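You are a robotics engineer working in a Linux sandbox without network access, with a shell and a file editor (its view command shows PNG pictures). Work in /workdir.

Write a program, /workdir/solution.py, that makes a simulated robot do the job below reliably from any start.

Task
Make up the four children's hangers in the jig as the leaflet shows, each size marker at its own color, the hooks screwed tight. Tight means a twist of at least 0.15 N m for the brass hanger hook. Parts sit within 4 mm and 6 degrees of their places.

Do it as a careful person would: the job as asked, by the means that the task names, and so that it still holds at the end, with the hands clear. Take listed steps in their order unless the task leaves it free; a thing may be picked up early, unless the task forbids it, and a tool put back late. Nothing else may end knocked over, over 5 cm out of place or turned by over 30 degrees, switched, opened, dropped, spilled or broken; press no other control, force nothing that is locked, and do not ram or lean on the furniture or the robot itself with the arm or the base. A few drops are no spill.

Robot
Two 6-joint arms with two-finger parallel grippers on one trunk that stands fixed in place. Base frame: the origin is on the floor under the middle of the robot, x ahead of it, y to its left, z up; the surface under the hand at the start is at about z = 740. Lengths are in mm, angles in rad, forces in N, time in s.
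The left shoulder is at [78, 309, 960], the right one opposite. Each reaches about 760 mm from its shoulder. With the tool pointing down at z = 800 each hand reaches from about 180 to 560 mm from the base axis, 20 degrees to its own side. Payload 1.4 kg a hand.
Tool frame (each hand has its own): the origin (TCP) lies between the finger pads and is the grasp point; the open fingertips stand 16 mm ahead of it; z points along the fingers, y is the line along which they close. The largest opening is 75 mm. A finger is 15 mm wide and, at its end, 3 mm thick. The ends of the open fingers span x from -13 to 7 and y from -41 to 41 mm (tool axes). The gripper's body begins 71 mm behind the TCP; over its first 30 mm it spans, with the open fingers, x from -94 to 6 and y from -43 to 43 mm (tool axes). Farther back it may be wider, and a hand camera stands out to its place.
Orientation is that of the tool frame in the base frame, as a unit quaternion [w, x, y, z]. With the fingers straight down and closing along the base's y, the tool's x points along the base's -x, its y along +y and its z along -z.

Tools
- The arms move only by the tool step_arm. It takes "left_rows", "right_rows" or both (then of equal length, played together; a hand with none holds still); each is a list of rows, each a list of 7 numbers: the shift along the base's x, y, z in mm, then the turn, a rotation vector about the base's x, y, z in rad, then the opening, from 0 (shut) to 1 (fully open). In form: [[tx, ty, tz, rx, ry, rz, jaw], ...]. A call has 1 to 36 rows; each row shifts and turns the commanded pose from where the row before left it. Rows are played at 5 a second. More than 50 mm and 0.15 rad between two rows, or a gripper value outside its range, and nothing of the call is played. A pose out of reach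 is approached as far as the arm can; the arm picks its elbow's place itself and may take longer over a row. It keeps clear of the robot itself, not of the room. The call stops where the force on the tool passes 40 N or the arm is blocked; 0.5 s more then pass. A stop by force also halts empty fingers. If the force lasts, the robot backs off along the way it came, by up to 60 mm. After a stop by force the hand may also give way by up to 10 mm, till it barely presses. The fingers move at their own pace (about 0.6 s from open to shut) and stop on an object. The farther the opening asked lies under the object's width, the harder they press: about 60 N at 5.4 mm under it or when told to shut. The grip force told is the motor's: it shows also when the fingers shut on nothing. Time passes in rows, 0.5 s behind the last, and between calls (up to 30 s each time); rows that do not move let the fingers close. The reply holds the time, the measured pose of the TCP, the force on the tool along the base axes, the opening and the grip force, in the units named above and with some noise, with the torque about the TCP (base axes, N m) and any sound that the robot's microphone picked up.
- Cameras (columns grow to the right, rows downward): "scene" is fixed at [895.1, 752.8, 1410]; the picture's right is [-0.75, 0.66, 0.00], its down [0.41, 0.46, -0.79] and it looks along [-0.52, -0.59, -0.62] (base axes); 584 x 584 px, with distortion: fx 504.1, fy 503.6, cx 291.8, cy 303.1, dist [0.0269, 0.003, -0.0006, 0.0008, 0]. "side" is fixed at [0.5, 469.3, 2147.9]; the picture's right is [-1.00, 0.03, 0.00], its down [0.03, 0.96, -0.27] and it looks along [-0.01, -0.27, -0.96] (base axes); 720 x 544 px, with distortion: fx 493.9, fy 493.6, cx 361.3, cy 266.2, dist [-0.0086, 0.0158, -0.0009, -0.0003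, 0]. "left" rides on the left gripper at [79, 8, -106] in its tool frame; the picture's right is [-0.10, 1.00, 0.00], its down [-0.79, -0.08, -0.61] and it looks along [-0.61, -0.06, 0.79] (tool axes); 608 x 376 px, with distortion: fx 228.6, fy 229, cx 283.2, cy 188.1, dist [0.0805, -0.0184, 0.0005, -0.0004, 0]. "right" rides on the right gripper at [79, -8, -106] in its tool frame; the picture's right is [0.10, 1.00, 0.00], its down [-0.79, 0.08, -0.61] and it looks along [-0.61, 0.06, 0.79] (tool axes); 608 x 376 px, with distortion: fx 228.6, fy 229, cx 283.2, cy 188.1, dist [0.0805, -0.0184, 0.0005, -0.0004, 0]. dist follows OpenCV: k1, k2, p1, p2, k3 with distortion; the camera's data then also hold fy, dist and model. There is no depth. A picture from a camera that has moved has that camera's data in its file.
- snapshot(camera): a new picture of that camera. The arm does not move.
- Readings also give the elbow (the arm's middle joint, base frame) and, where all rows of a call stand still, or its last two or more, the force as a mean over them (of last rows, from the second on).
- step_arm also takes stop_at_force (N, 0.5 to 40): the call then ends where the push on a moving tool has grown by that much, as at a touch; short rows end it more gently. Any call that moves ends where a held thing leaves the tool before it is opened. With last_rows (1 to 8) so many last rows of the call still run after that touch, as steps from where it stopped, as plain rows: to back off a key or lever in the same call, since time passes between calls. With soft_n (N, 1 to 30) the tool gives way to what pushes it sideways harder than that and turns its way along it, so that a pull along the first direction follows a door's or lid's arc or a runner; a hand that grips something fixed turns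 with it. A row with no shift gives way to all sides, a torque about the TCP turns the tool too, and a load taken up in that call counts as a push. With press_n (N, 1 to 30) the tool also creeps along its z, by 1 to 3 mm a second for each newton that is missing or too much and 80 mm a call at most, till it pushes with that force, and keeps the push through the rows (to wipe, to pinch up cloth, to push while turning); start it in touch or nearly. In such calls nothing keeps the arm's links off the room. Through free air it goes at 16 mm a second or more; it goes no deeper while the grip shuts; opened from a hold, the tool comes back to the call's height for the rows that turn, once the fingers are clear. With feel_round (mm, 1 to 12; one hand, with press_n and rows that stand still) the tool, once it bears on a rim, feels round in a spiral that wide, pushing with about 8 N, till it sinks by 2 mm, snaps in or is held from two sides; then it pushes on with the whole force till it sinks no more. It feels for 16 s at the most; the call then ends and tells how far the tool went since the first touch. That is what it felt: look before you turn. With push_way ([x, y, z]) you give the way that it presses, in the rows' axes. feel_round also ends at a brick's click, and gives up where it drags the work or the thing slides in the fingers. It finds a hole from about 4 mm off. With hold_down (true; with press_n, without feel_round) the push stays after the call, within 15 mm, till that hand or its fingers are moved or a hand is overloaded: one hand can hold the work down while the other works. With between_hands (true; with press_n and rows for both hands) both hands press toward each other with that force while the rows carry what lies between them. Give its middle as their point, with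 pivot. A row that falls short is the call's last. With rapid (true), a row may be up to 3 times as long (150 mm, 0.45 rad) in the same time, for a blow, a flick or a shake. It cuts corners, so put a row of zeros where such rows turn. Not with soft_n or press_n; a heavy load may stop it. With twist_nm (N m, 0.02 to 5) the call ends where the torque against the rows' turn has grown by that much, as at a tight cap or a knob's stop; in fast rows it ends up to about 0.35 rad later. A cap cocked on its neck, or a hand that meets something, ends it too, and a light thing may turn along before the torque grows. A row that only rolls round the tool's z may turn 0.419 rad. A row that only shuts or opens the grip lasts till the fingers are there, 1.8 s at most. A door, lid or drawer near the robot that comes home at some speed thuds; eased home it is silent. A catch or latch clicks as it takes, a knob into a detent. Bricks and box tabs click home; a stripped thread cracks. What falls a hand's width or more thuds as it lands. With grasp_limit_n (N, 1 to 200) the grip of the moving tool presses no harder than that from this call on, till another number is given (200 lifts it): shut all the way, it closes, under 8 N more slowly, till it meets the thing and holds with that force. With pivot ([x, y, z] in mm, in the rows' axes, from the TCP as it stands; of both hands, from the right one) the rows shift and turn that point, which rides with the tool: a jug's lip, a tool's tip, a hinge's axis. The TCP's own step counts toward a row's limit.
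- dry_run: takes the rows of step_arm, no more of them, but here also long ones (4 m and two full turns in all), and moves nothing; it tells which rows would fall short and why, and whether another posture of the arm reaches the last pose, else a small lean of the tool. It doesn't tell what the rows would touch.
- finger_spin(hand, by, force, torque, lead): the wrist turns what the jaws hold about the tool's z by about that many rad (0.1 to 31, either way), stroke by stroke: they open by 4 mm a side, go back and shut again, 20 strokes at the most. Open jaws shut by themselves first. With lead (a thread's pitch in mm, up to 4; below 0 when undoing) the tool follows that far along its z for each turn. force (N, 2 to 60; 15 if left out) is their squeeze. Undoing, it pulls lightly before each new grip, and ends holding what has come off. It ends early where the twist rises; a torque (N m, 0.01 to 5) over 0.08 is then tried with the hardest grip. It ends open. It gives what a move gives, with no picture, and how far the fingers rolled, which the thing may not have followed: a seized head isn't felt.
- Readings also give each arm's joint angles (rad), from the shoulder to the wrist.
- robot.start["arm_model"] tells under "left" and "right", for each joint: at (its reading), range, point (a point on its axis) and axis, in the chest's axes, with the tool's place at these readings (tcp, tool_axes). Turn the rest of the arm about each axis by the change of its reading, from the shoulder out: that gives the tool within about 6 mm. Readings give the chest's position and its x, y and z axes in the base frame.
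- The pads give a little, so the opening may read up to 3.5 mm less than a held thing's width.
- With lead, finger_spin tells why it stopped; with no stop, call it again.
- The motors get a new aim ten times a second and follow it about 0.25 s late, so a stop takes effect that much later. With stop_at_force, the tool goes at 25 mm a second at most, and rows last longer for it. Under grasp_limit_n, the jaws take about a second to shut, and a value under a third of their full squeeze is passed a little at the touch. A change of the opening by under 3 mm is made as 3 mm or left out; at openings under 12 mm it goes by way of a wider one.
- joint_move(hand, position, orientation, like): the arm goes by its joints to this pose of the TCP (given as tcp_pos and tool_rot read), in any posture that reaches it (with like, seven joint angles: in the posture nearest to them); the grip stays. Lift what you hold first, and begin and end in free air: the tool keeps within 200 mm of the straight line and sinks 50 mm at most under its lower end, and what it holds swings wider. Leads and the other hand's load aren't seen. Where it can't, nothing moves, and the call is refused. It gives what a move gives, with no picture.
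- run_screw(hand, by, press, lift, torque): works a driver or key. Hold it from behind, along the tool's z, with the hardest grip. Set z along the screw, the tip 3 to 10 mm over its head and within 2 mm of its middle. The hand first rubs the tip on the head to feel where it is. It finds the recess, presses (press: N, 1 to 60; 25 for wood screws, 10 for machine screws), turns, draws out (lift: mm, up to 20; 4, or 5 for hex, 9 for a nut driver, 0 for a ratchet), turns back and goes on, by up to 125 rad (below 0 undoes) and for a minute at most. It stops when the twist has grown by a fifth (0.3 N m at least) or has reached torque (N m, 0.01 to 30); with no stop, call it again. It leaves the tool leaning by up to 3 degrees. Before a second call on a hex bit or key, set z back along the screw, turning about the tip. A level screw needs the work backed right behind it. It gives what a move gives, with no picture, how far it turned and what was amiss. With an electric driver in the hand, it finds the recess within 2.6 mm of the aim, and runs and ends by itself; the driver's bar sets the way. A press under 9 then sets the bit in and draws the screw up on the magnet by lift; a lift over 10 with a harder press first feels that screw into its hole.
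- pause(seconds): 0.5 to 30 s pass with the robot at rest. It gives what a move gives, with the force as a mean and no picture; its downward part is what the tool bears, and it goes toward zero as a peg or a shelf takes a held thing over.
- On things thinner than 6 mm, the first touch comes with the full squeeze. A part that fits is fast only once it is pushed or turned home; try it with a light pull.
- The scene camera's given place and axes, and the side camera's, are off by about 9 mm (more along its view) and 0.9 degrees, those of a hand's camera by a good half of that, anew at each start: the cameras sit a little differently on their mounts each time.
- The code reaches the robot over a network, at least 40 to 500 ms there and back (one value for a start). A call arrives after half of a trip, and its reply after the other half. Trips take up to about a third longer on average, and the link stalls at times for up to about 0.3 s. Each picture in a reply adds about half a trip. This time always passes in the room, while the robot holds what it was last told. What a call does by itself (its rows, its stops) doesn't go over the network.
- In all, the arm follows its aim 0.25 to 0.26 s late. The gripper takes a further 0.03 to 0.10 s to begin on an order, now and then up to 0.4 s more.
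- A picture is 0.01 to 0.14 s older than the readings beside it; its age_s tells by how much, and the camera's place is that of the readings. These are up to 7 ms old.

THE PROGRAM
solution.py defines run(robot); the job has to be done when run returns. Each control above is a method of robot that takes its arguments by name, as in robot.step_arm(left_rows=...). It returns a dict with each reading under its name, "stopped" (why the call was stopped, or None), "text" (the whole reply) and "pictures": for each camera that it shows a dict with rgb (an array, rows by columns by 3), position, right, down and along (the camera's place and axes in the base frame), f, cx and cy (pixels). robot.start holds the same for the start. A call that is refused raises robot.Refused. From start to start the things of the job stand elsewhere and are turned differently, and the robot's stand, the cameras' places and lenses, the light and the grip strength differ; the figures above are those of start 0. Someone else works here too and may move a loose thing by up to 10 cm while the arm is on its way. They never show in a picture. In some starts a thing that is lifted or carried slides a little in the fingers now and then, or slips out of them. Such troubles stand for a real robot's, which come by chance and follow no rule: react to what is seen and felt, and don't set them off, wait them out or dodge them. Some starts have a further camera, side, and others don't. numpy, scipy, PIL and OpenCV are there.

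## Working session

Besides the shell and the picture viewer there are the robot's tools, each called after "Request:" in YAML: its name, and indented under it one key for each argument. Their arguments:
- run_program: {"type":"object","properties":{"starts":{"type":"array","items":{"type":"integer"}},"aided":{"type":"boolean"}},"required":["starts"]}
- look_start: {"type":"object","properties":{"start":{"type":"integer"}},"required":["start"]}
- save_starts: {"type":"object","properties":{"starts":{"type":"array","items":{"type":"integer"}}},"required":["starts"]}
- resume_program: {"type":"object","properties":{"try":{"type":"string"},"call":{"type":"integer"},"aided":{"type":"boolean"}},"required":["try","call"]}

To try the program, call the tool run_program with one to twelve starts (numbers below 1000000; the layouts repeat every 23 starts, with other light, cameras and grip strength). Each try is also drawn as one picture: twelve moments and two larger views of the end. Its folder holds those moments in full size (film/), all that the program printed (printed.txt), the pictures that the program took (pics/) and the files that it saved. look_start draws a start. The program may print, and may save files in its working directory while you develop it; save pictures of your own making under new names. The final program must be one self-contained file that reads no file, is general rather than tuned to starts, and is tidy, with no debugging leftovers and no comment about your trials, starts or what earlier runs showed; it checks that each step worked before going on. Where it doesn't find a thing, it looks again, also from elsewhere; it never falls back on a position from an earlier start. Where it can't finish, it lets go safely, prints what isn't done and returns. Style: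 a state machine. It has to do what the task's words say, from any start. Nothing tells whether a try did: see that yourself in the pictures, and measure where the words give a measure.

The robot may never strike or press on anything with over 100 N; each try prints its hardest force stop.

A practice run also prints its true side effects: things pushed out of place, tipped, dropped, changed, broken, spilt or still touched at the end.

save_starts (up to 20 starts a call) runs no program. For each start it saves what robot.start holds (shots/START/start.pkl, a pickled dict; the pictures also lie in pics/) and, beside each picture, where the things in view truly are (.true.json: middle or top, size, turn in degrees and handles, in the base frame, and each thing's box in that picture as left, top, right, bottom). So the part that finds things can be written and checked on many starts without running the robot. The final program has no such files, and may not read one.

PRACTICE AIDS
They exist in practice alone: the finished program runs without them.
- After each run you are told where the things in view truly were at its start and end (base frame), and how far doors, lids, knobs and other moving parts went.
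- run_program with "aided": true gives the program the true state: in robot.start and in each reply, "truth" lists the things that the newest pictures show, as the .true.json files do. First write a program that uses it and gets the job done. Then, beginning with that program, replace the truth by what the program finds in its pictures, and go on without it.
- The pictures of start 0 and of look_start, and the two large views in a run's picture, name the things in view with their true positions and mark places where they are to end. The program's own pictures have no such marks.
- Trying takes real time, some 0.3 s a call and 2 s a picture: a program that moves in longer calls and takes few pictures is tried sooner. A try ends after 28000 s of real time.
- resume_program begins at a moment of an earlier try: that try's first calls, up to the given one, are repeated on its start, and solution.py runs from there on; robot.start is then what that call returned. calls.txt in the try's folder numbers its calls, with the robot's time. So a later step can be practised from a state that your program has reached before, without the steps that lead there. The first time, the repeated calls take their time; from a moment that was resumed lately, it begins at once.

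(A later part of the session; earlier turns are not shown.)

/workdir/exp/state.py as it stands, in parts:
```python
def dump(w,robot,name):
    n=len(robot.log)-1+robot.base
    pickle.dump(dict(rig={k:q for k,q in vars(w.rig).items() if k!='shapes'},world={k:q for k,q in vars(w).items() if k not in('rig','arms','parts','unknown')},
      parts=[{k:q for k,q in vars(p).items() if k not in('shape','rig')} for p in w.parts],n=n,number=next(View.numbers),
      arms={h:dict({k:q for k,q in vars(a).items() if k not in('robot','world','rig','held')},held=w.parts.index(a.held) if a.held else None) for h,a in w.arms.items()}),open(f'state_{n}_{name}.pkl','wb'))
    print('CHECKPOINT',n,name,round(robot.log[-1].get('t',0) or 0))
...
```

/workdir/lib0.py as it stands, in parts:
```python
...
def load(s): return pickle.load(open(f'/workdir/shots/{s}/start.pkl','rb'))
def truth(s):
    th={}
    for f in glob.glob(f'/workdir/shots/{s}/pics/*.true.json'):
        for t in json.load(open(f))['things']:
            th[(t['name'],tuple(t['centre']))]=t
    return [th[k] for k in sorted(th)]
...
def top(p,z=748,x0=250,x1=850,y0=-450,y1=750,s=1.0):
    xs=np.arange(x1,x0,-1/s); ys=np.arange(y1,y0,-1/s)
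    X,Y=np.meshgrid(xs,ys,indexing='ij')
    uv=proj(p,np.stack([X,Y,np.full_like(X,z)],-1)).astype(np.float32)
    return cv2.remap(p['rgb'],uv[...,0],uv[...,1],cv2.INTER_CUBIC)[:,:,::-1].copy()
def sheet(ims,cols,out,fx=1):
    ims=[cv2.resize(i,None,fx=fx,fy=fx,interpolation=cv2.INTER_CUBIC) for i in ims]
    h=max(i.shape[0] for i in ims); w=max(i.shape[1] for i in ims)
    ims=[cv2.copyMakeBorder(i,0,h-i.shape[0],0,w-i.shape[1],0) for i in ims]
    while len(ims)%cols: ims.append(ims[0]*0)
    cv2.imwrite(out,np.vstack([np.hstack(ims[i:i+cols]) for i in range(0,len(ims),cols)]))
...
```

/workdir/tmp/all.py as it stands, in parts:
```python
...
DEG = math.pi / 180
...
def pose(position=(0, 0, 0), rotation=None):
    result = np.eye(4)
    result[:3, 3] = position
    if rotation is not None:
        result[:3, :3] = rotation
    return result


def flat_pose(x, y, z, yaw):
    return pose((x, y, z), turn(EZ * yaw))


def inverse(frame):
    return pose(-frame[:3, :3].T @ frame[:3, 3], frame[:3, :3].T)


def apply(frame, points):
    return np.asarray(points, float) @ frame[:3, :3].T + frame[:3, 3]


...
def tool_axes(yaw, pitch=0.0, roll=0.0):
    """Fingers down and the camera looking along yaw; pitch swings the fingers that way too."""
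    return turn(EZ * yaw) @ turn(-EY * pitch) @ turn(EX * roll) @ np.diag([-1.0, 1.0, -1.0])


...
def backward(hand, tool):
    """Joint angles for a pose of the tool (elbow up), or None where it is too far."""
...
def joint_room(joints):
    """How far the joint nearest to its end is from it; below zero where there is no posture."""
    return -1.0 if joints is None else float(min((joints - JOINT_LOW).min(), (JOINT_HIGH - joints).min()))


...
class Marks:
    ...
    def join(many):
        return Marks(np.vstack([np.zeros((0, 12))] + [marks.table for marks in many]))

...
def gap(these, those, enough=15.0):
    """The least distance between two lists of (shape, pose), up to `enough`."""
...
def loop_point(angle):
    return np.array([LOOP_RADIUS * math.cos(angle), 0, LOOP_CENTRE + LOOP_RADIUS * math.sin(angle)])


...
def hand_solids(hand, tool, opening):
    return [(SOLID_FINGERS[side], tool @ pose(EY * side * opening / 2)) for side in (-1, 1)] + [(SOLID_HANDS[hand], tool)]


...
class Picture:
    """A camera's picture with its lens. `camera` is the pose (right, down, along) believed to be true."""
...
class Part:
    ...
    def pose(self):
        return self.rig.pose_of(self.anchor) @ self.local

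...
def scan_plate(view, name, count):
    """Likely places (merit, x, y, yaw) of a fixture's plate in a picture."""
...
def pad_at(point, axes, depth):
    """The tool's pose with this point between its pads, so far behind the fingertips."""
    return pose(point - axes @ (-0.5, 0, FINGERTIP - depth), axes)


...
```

View /workdir/tmp/a.png

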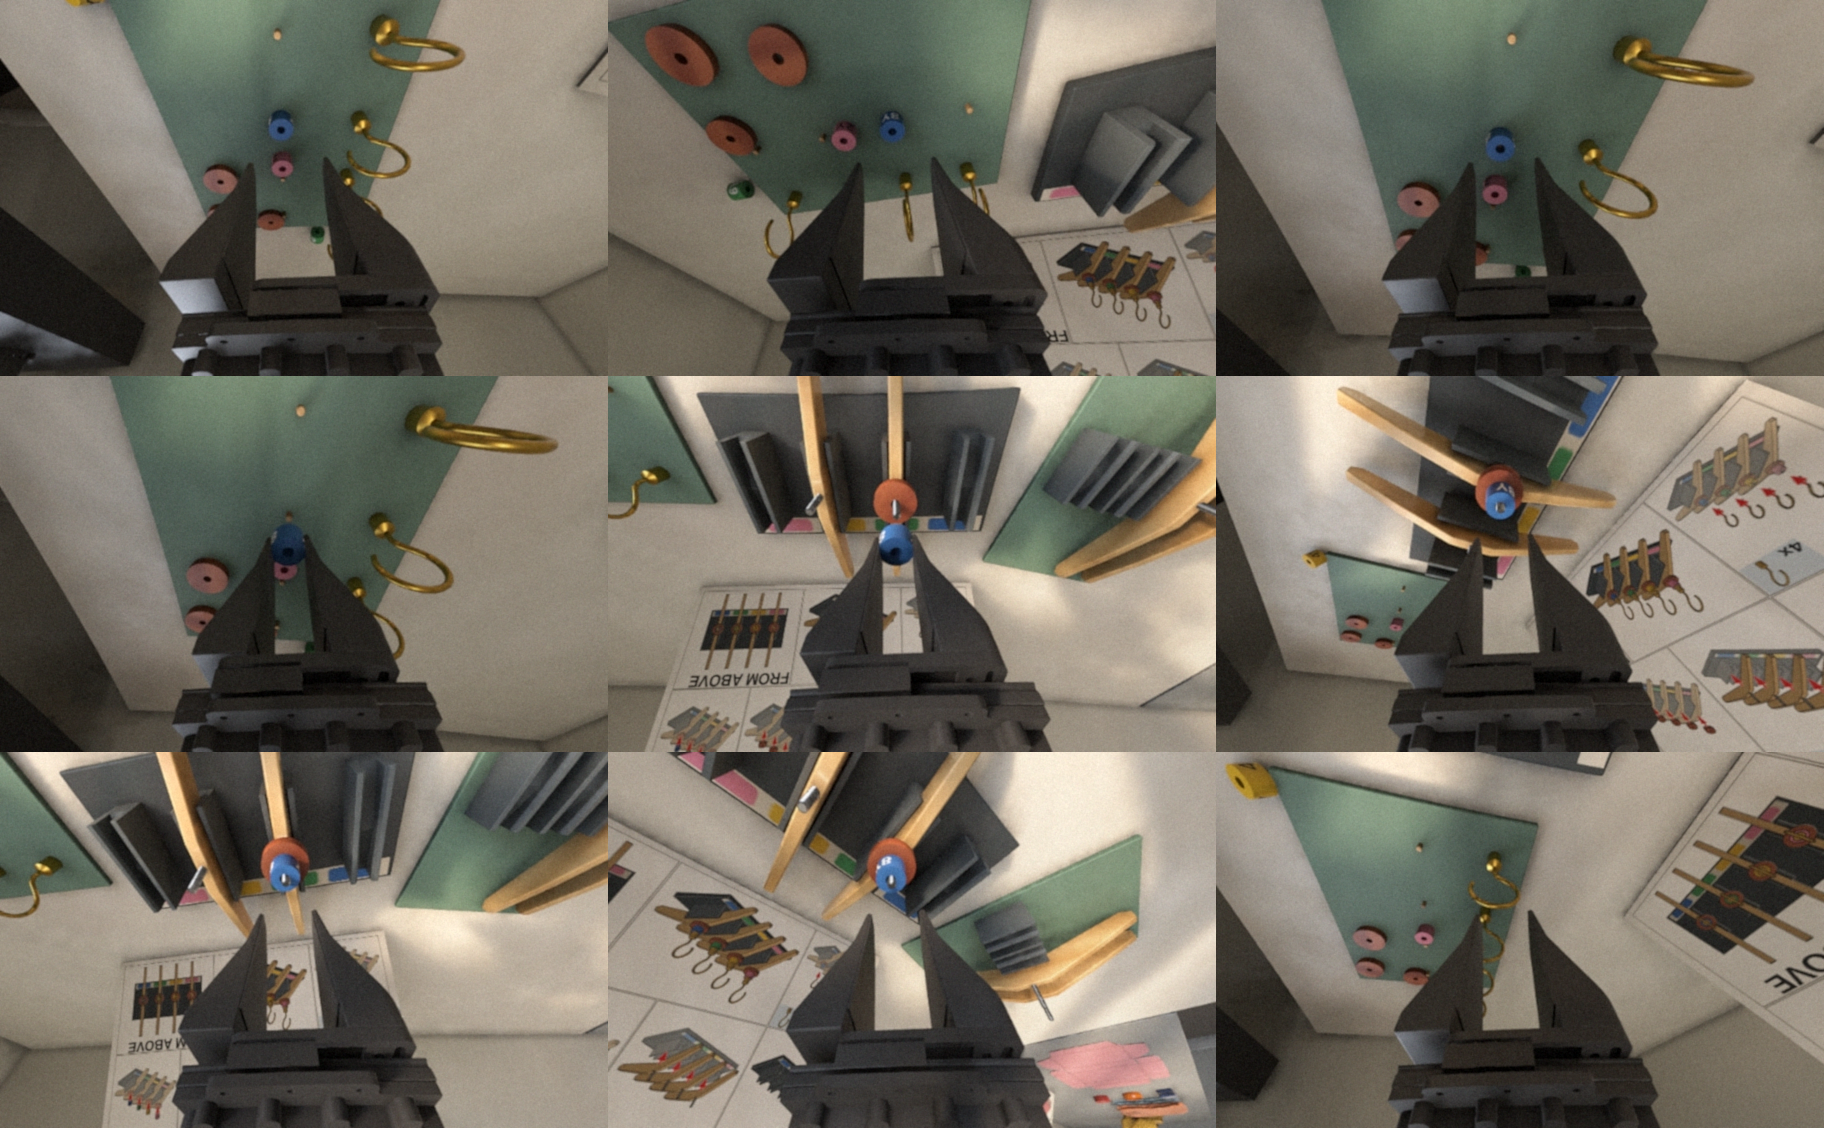

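```bash
cd /workdir && export OMP_NUM_THREADS=1 && cat > tmp/u2.py <<'E'
import sys; sys.path.insert(0,'/workdir')
from dev import *
out={}; ims=[]
for s in range(23):
    S=load(s); T=truth(s); p=Picture(S['pictures']['scene'])
    B=[t for t in T if t['name']=='hanger body']; J=[t for t in T if t['name']=='hanger jig'][0]
    rack=np.r_[np.mean([b['centre'][:2] for b in B],0),B[0]['turn']*DEG] if 'turn' in B[0] else None
    if s==0: print(B[0])
    m=[c for c in scan_plate(p,'mat',8) if c[2]<100]
    out[s]=dict(rack=rack,jig=J,mat=m[0] if m else None,T=T)
    print(s,rack,np.array(m[0])/[1,1,1,DEG] if m else None)
    ims.append(top(S['pictures']['scene'],742,200,850,-450,700,0.4))
pickle.dump(out,open('tmp/lay.pkl','wb'))
sheet(ims,4,'tmp/a.png')
E
python3 tmp/u2.py
```

```text
{'name': 'hanger body', 'centre': [519.0, 485.0, 795.0], 'size': [260.0, 11.0, 94.0], 'yaw': 1.0, 'tilt': 0, 'foot_top_z': [748.0, 842.0], 'box': [308, 139, 318, 237]}
0 None [   0.41  544.   -148.     10.  ]
1 None [   0.51  468.   -128.      0.  ]
2 None [   0.54  432.   -212.      0.  ]
3 None [   0.28  460.   -128.      5.  ]
4 None None
5 None [   0.44  432.   -232.      0.  ]
6 None [  0.44 504.   -92.     0.  ]
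7 None [  0.55 504.   -40.     0.  ]
8 None [   0.35  448.   -100.     10.  ]
9 None [   0.36  452.   -196.      0.  ]
10 None [  0.58 464.   -88.     0.  ]
11 None [   0.31  504.   -252.      0.  ]
12 None [  0.56 432.   -24.     0.  ]
13 None [  0.52 456.   -52.     0.  ]
14 None [  0.57 440.   -56.     0.  ]
15 None [  0.53 444.   -80.     0.  ]
16 None [   0.25  580.   -196.     80.  ]
17 None [  0.57 400.   -84.     0.  ]
18 None [  0.26 396.   -32.     5.  ]
19 None [   0.52  440.   -104.      0.  ]
20 None None
21 None [  0.32 392.   -44.    -5.  ]
22 None [   0.33  476.   -100.      0.  ]
```

View /workdir/tmp/a.png

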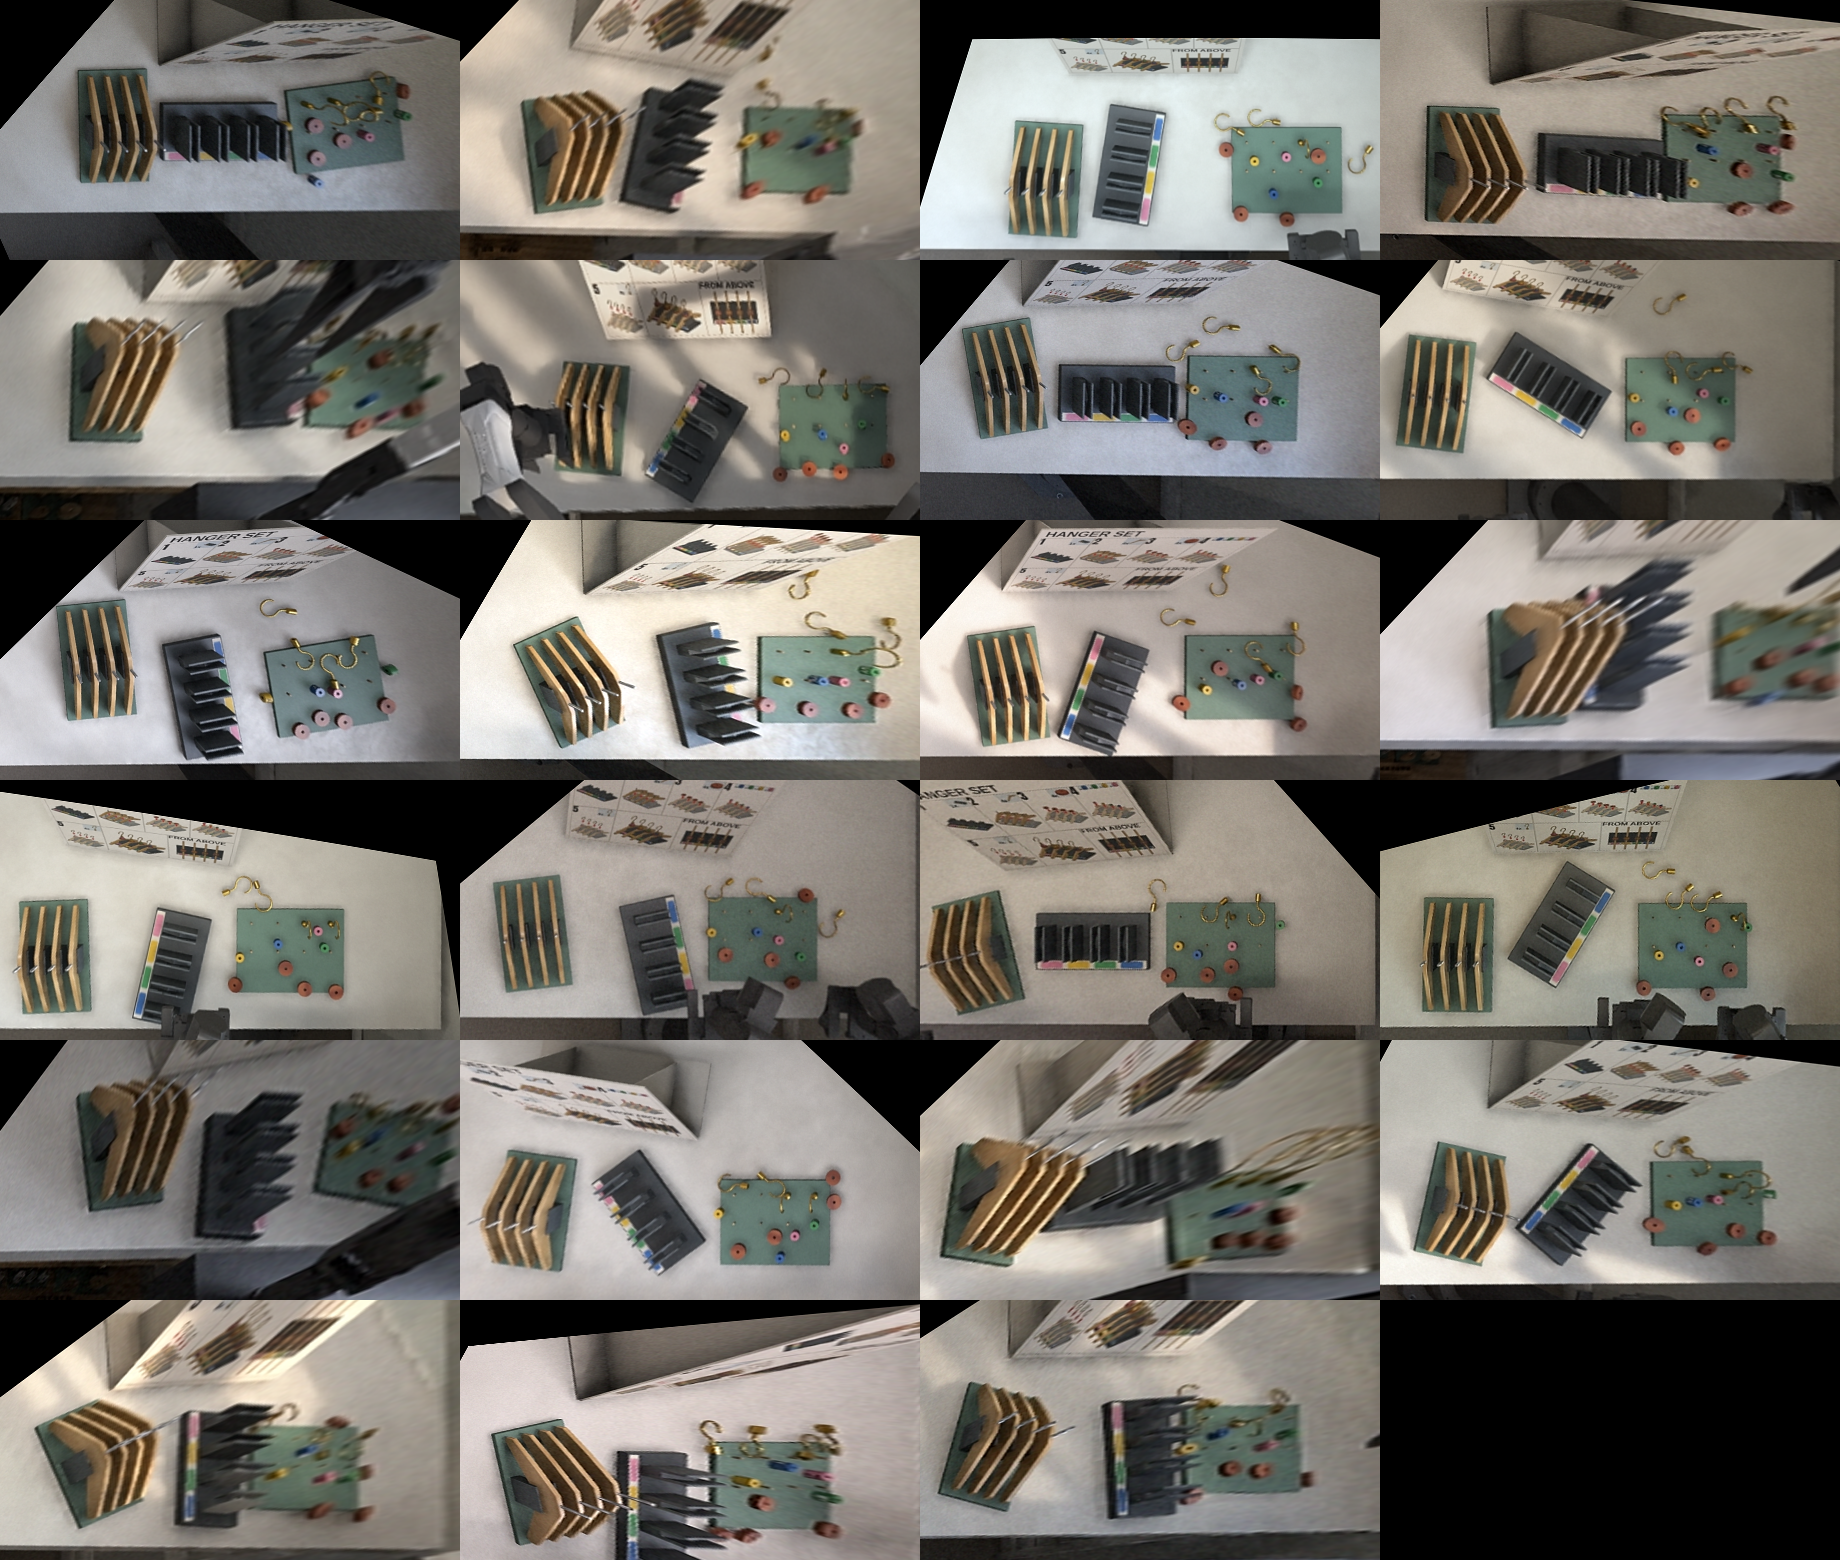

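```bash
cd /workdir && export OMP_NUM_THREADS=1 && cat > tmp/u3.py <<'E'
import sys; sys.path.insert(0,'/workdir')
from dev import *
# screwing reach
for pitch in (0,8,15,22):
    row=[]
    for rad in range(200,520,20):
        hold=inverse(pad_at(loop_point(math.pi/2),tool_axes(0,pitch*DEG),14))
        best=-1
        for mid in (0,15,-15):
            m=min(joint_room(backward('left',flat_pose(60+rad,300,z,y*DEG)@inverse(hold))) for z in (842,852) for y in np.arange(-90,91,15)+mid)
            best=max(best,m)
        row.append(f'{rad}:{best:.2f}')
    print(pitch,' '.join(row))
# hand-over
rng=np.random.default_rng(0)
for flip in (0,180):
  for phi in (-35,-20,0,20,35):
    # hook lying along +x (loop forward), face up
    H=pose((0,0,0),np.array([[0,1,0],[0,0,1],[1,0,0.]]).T)
    R=pad_at(apply(H,(0,0,8)),tool_axes(flip*DEG,phi*DEG),5.5); gR=inverse(H)@R
    res=[]
    for f2 in (0,math.pi):
      for p2 in (0,15):
        gL=pad_at(loop_point(math.pi/2),tool_axes(f2,p2*DEG),14)
        g=gap(hand_solids('right',gR,14),hand_solids('left',gL,24),30)
        best=(-1,None)
        t=time.time()
        for k in range(1500):
            T=pose(rng.uniform((300,-80,850),(440,80,980)),tool_axes(rng.uniform(-1.3,2.8),rng.uniform(-1,1.2),rng.uniform(-1,1)))
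            a=joint_room(backward('right',T))
            if a>best[0]:
                L=T@inverse(gR)@gL; b=min(a,joint_room(backward('left',L)))
                if b>best[0]: best=(b,T[:3,3].round(),T[:3,2],L[:3,2])
        res.append(f'f{f2:.0f} p{p2} gap {g:.0f} room {best[0]:.2f}')
    print(flip,phi,' | '.join(res),round(time.time()-t,2))
E
python3 tmp/u3.py
```

```text
0 200:0.38 220:0.40 240:0.41 260:0.40 280:0.39 300:0.37 320:0.34 340:0.31 360:0.27 380:0.22 400:0.16 420:0.08 440:-0.06 460:-1.00 480:-1.00 500:-1.00
8 200:0.37 220:0.39 240:0.40 260:0.41 280:0.40 300:0.40 320:0.38 340:0.36 360:0.34 380:0.31 400:0.27 420:0.22 440:0.16 460:0.08 480:-1.00 500:-1.00
15 200:0.35 220:0.37 240:0.38 260:0.39 280:0.39 300:0.38 320:0.37 340:0.35 360:0.33 380:0.30 400:0.26 420:0.21 440:0.15 460:0.07 480:-0.06 500:-1.00
22 200:0.32 220:0.34 240:0.35 260:0.36 280:0.36 300:0.36 320:0.35 340:0.33 360:0.30 380:0.27 400:0.24 420:0.19 440:0.13 460:0.05 480:-0.09 500:-1.00
0 -35 f0 p0 gap -17 room 0.60 | f0 p15 gap -17 room 0.56 | f3 p0 gap -17 room 1.08 | f3 p15 gap -17 room 1.02 0.09
0 -20 f0 p0 gap 4 room 0.51 | f0 p15 gap 2 room 0.45 | f3 p0 gap 4 room 1.00 | f3 p15 gap 2 room 0.96 0.09
0 0 f0 p0 gap 20 room 0.35 | f0 p15 gap 19 room 0.38 | f3 p0 gap 20 room 0.91 | f3 p15 gap 19 room 0.86 0.09
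0 20 f0 p0 gap 30 room 0.30 | f0 p15 gap 29 room 0.32 | f3 p0 gap 30 room 0.75 | f3 p15 gap 29 room 0.79 0.09
0 35 f0 p0 gap 30 room 0.27 | f0 p15 gap 30 room 0.26 | f3 p0 gap 30 room 0.57 | f3 p15 gap 30 room 0.66 0.09
180 -35 f0 p0 gap 30 room 0.22 | f0 p15 gap 30 room 0.20 | f3 p0 gap 30 room 0.43 | f3 p15 gap 30 room 0.43 0.09
180 -20 f0 p0 gap 30 room 0.51 | f0 p15 gap 30 room 0.38 | f3 p0 gap 30 room 0.52 | f3 p15 gap 30 room 0.47 0.09
180 0 f0 p0 gap 30 room 0.59 | f0 p15 gap 30 room 0.63 | f3 p0 gap 30 room 0.64 | f3 p15 gap 30 room 0.67 0.09
180 20 f0 p0 gap 16 room 0.73 | f0 p15 gap 13 room 0.67 | f3 p0 gap 16 room 0.75 | f3 p15 gap 16 room 0.71 0.09
180 35 f0 p0 gap -9 room 0.72 | f0 p15 gap -16 room 0.84 | f3 p0 gap -15 room 0.69 | f3 p15 gap -14 room 0.72 0.09
```

```bash
cd /workdir && df -h /workdir | tail -1; ls runs/014_start18 runs/014_start18/pics | head -30; du -sh runs; free -m; cat runs/014_start18/pics/$(ls runs/014_start18/pics | grep json | head -1); head -5 runs/014_start18/calls.txt; cat exp/e5.py exp/e4.py | cut -c1-220
```

```text
/dev/vda        252G  2.5G   79G   4% /
runs/014_start18:
calls.txt
film
film.png
log.pkl
pics
printed.txt
solution.py
state_230_hookover.pkl

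runs/014_start18/pics:
203_left.json
203_left.png
212_left.json
212_left.png
214_left.json
214_left.png
216_left.json
216_left.png
219_left.json
219_left.png
221_left.json
221_left.png
224_left.json
224_left.png
234_left.json
234_left.png
236_left.json
236_left.png
248_left.json
815M	runs
               total        used        free      shared  buff/cache   available
Mem:            3984         324        3613          13         267        3659
Swap:              0           0           0
{"position": [368.7, 294.9, 1014.7], "right": [-0.1081, 0.9941, -0.0067], "down": [0.7792, 0.089, 0.6203], "along": [0.6173, 0.0619, -0.7843], "f": 228.6, "cx": 283.2, "cy": 188.1, "fy": 229.0, "dist": [0.0805, -0.0184, 0.0005, -0.0004, 0], "model": "radial", "age_s": 0.032}1 4.0 s step_arm
2 4.2 s snapshot
3 9.6 s step_arm
4 9.8 s snapshot
5 12.2 s step_arm
def run(robot):
    robot=Rec(robot); w=World(); A={h:Arm(robot,h,w) for h in HANDS}
    try:
        for h in HANDS:
            a=A[h]; robot.tag='first'
            for y in {'left':(520,380,230),'right':(-200,-60,60)}[h]:
                t=np.array([420,y,TABLE]); p=a.vantage(t,340,0); a.travel(p); a.look()
                if a.jaw>1: a.shut(20); a.look()
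            robot.tag='tour'
            for y,yaw,pitch,roll in {'left':[(480,70,0,0),(480,30,20,20),(400,-20,-12,-15),(200,-70,5,-10),(60,-45,25,0),(200,-10,-12,18),(200,60,5,0),(300,0,30,0)],'right':[(120,75,10,0),(100,40,25,15),(-60,25,-12,-18),
                p=a.vantage(np.array([460,y,TABLE]),290,yaw*DEG,pitch*DEG,roll*DEG)
                if p is None: print('skip',h,y,yaw); continue
                a.travel(p); a.look()
            a.travel(pose((230,{'left':480,'right':-280}[h],1000),tool_axes(0)))
    except Exception: traceback.print_exc()
    finally: robot.save()
def T(o,name): return [t for t in o['truth'] if name in t['name']]
def run(robot):
    x=X(robot); h='left'
    def say(tag,o): print(tag,np.round(o[h+'_tcp_pos'],1),'F',o[h+'_ft_force'],'M',o[h+'_moment'],'op',o[h+'_opening'],o['stopped'],[(t['centre'],t.get('turn_deg',t.get('turn'))) for t in T(o,'jig')] if 'truth' in o else
    try:
        J=T(robot.start,'jig')[0]; print(J); c=np.array(J['centre'],float); yaw=[v for k,v in J.items() if 'turn' in k or 'yaw' in k][0]
        u=np.array([np.cos(np.radians(yaw)),np.sin(np.radians(yaw)),0])
        p=min((c+u*s for s in(-100,-33,33,100)),key=lambda p:np.hypot(p[0]-60,p[1]-300))
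        ty=(yaw+90+90)%180-90
        x.goto('right',[260,-420,980],tool(-20))
        R=tool(ty)
        say('above',x.goto(h,[p[0],p[1],860],R,jaw=.65,fix=1)); x.snap(h)
        say('down',x.goto(h,[p[0],p[1],795],R,mm=10,stop_at_force=15)); x.snap(h)
        say('shut',x.rows(h,np.zeros(3),np.zeros(3),jaw=0,hold=5)); x.snap(h)
        for i in range(3): say('lift',x.rows(h,np.array([0,0,6.]),np.zeros(3),hold=3))
        x.snap('scene')
        for i in range(3): say('lower',x.rows(h,np.array([0,0,-6.]),np.zeros(3),hold=3))
        for i in range(4):
            o=x.rows(h,np.array([-20.,0,0]),np.zeros(3),mm=10); say('pull',o)
            if o['stopped']: break
        say('open',x.rows(h,np.zeros(3),np.zeros(3),jaw=.6,hold=4))
        x.rows(h,np.array([0,0,120.]),np.zeros(3)); say('end',x.call('pause',seconds=.5)); x.snap('scene')
    finally: x.save()
```

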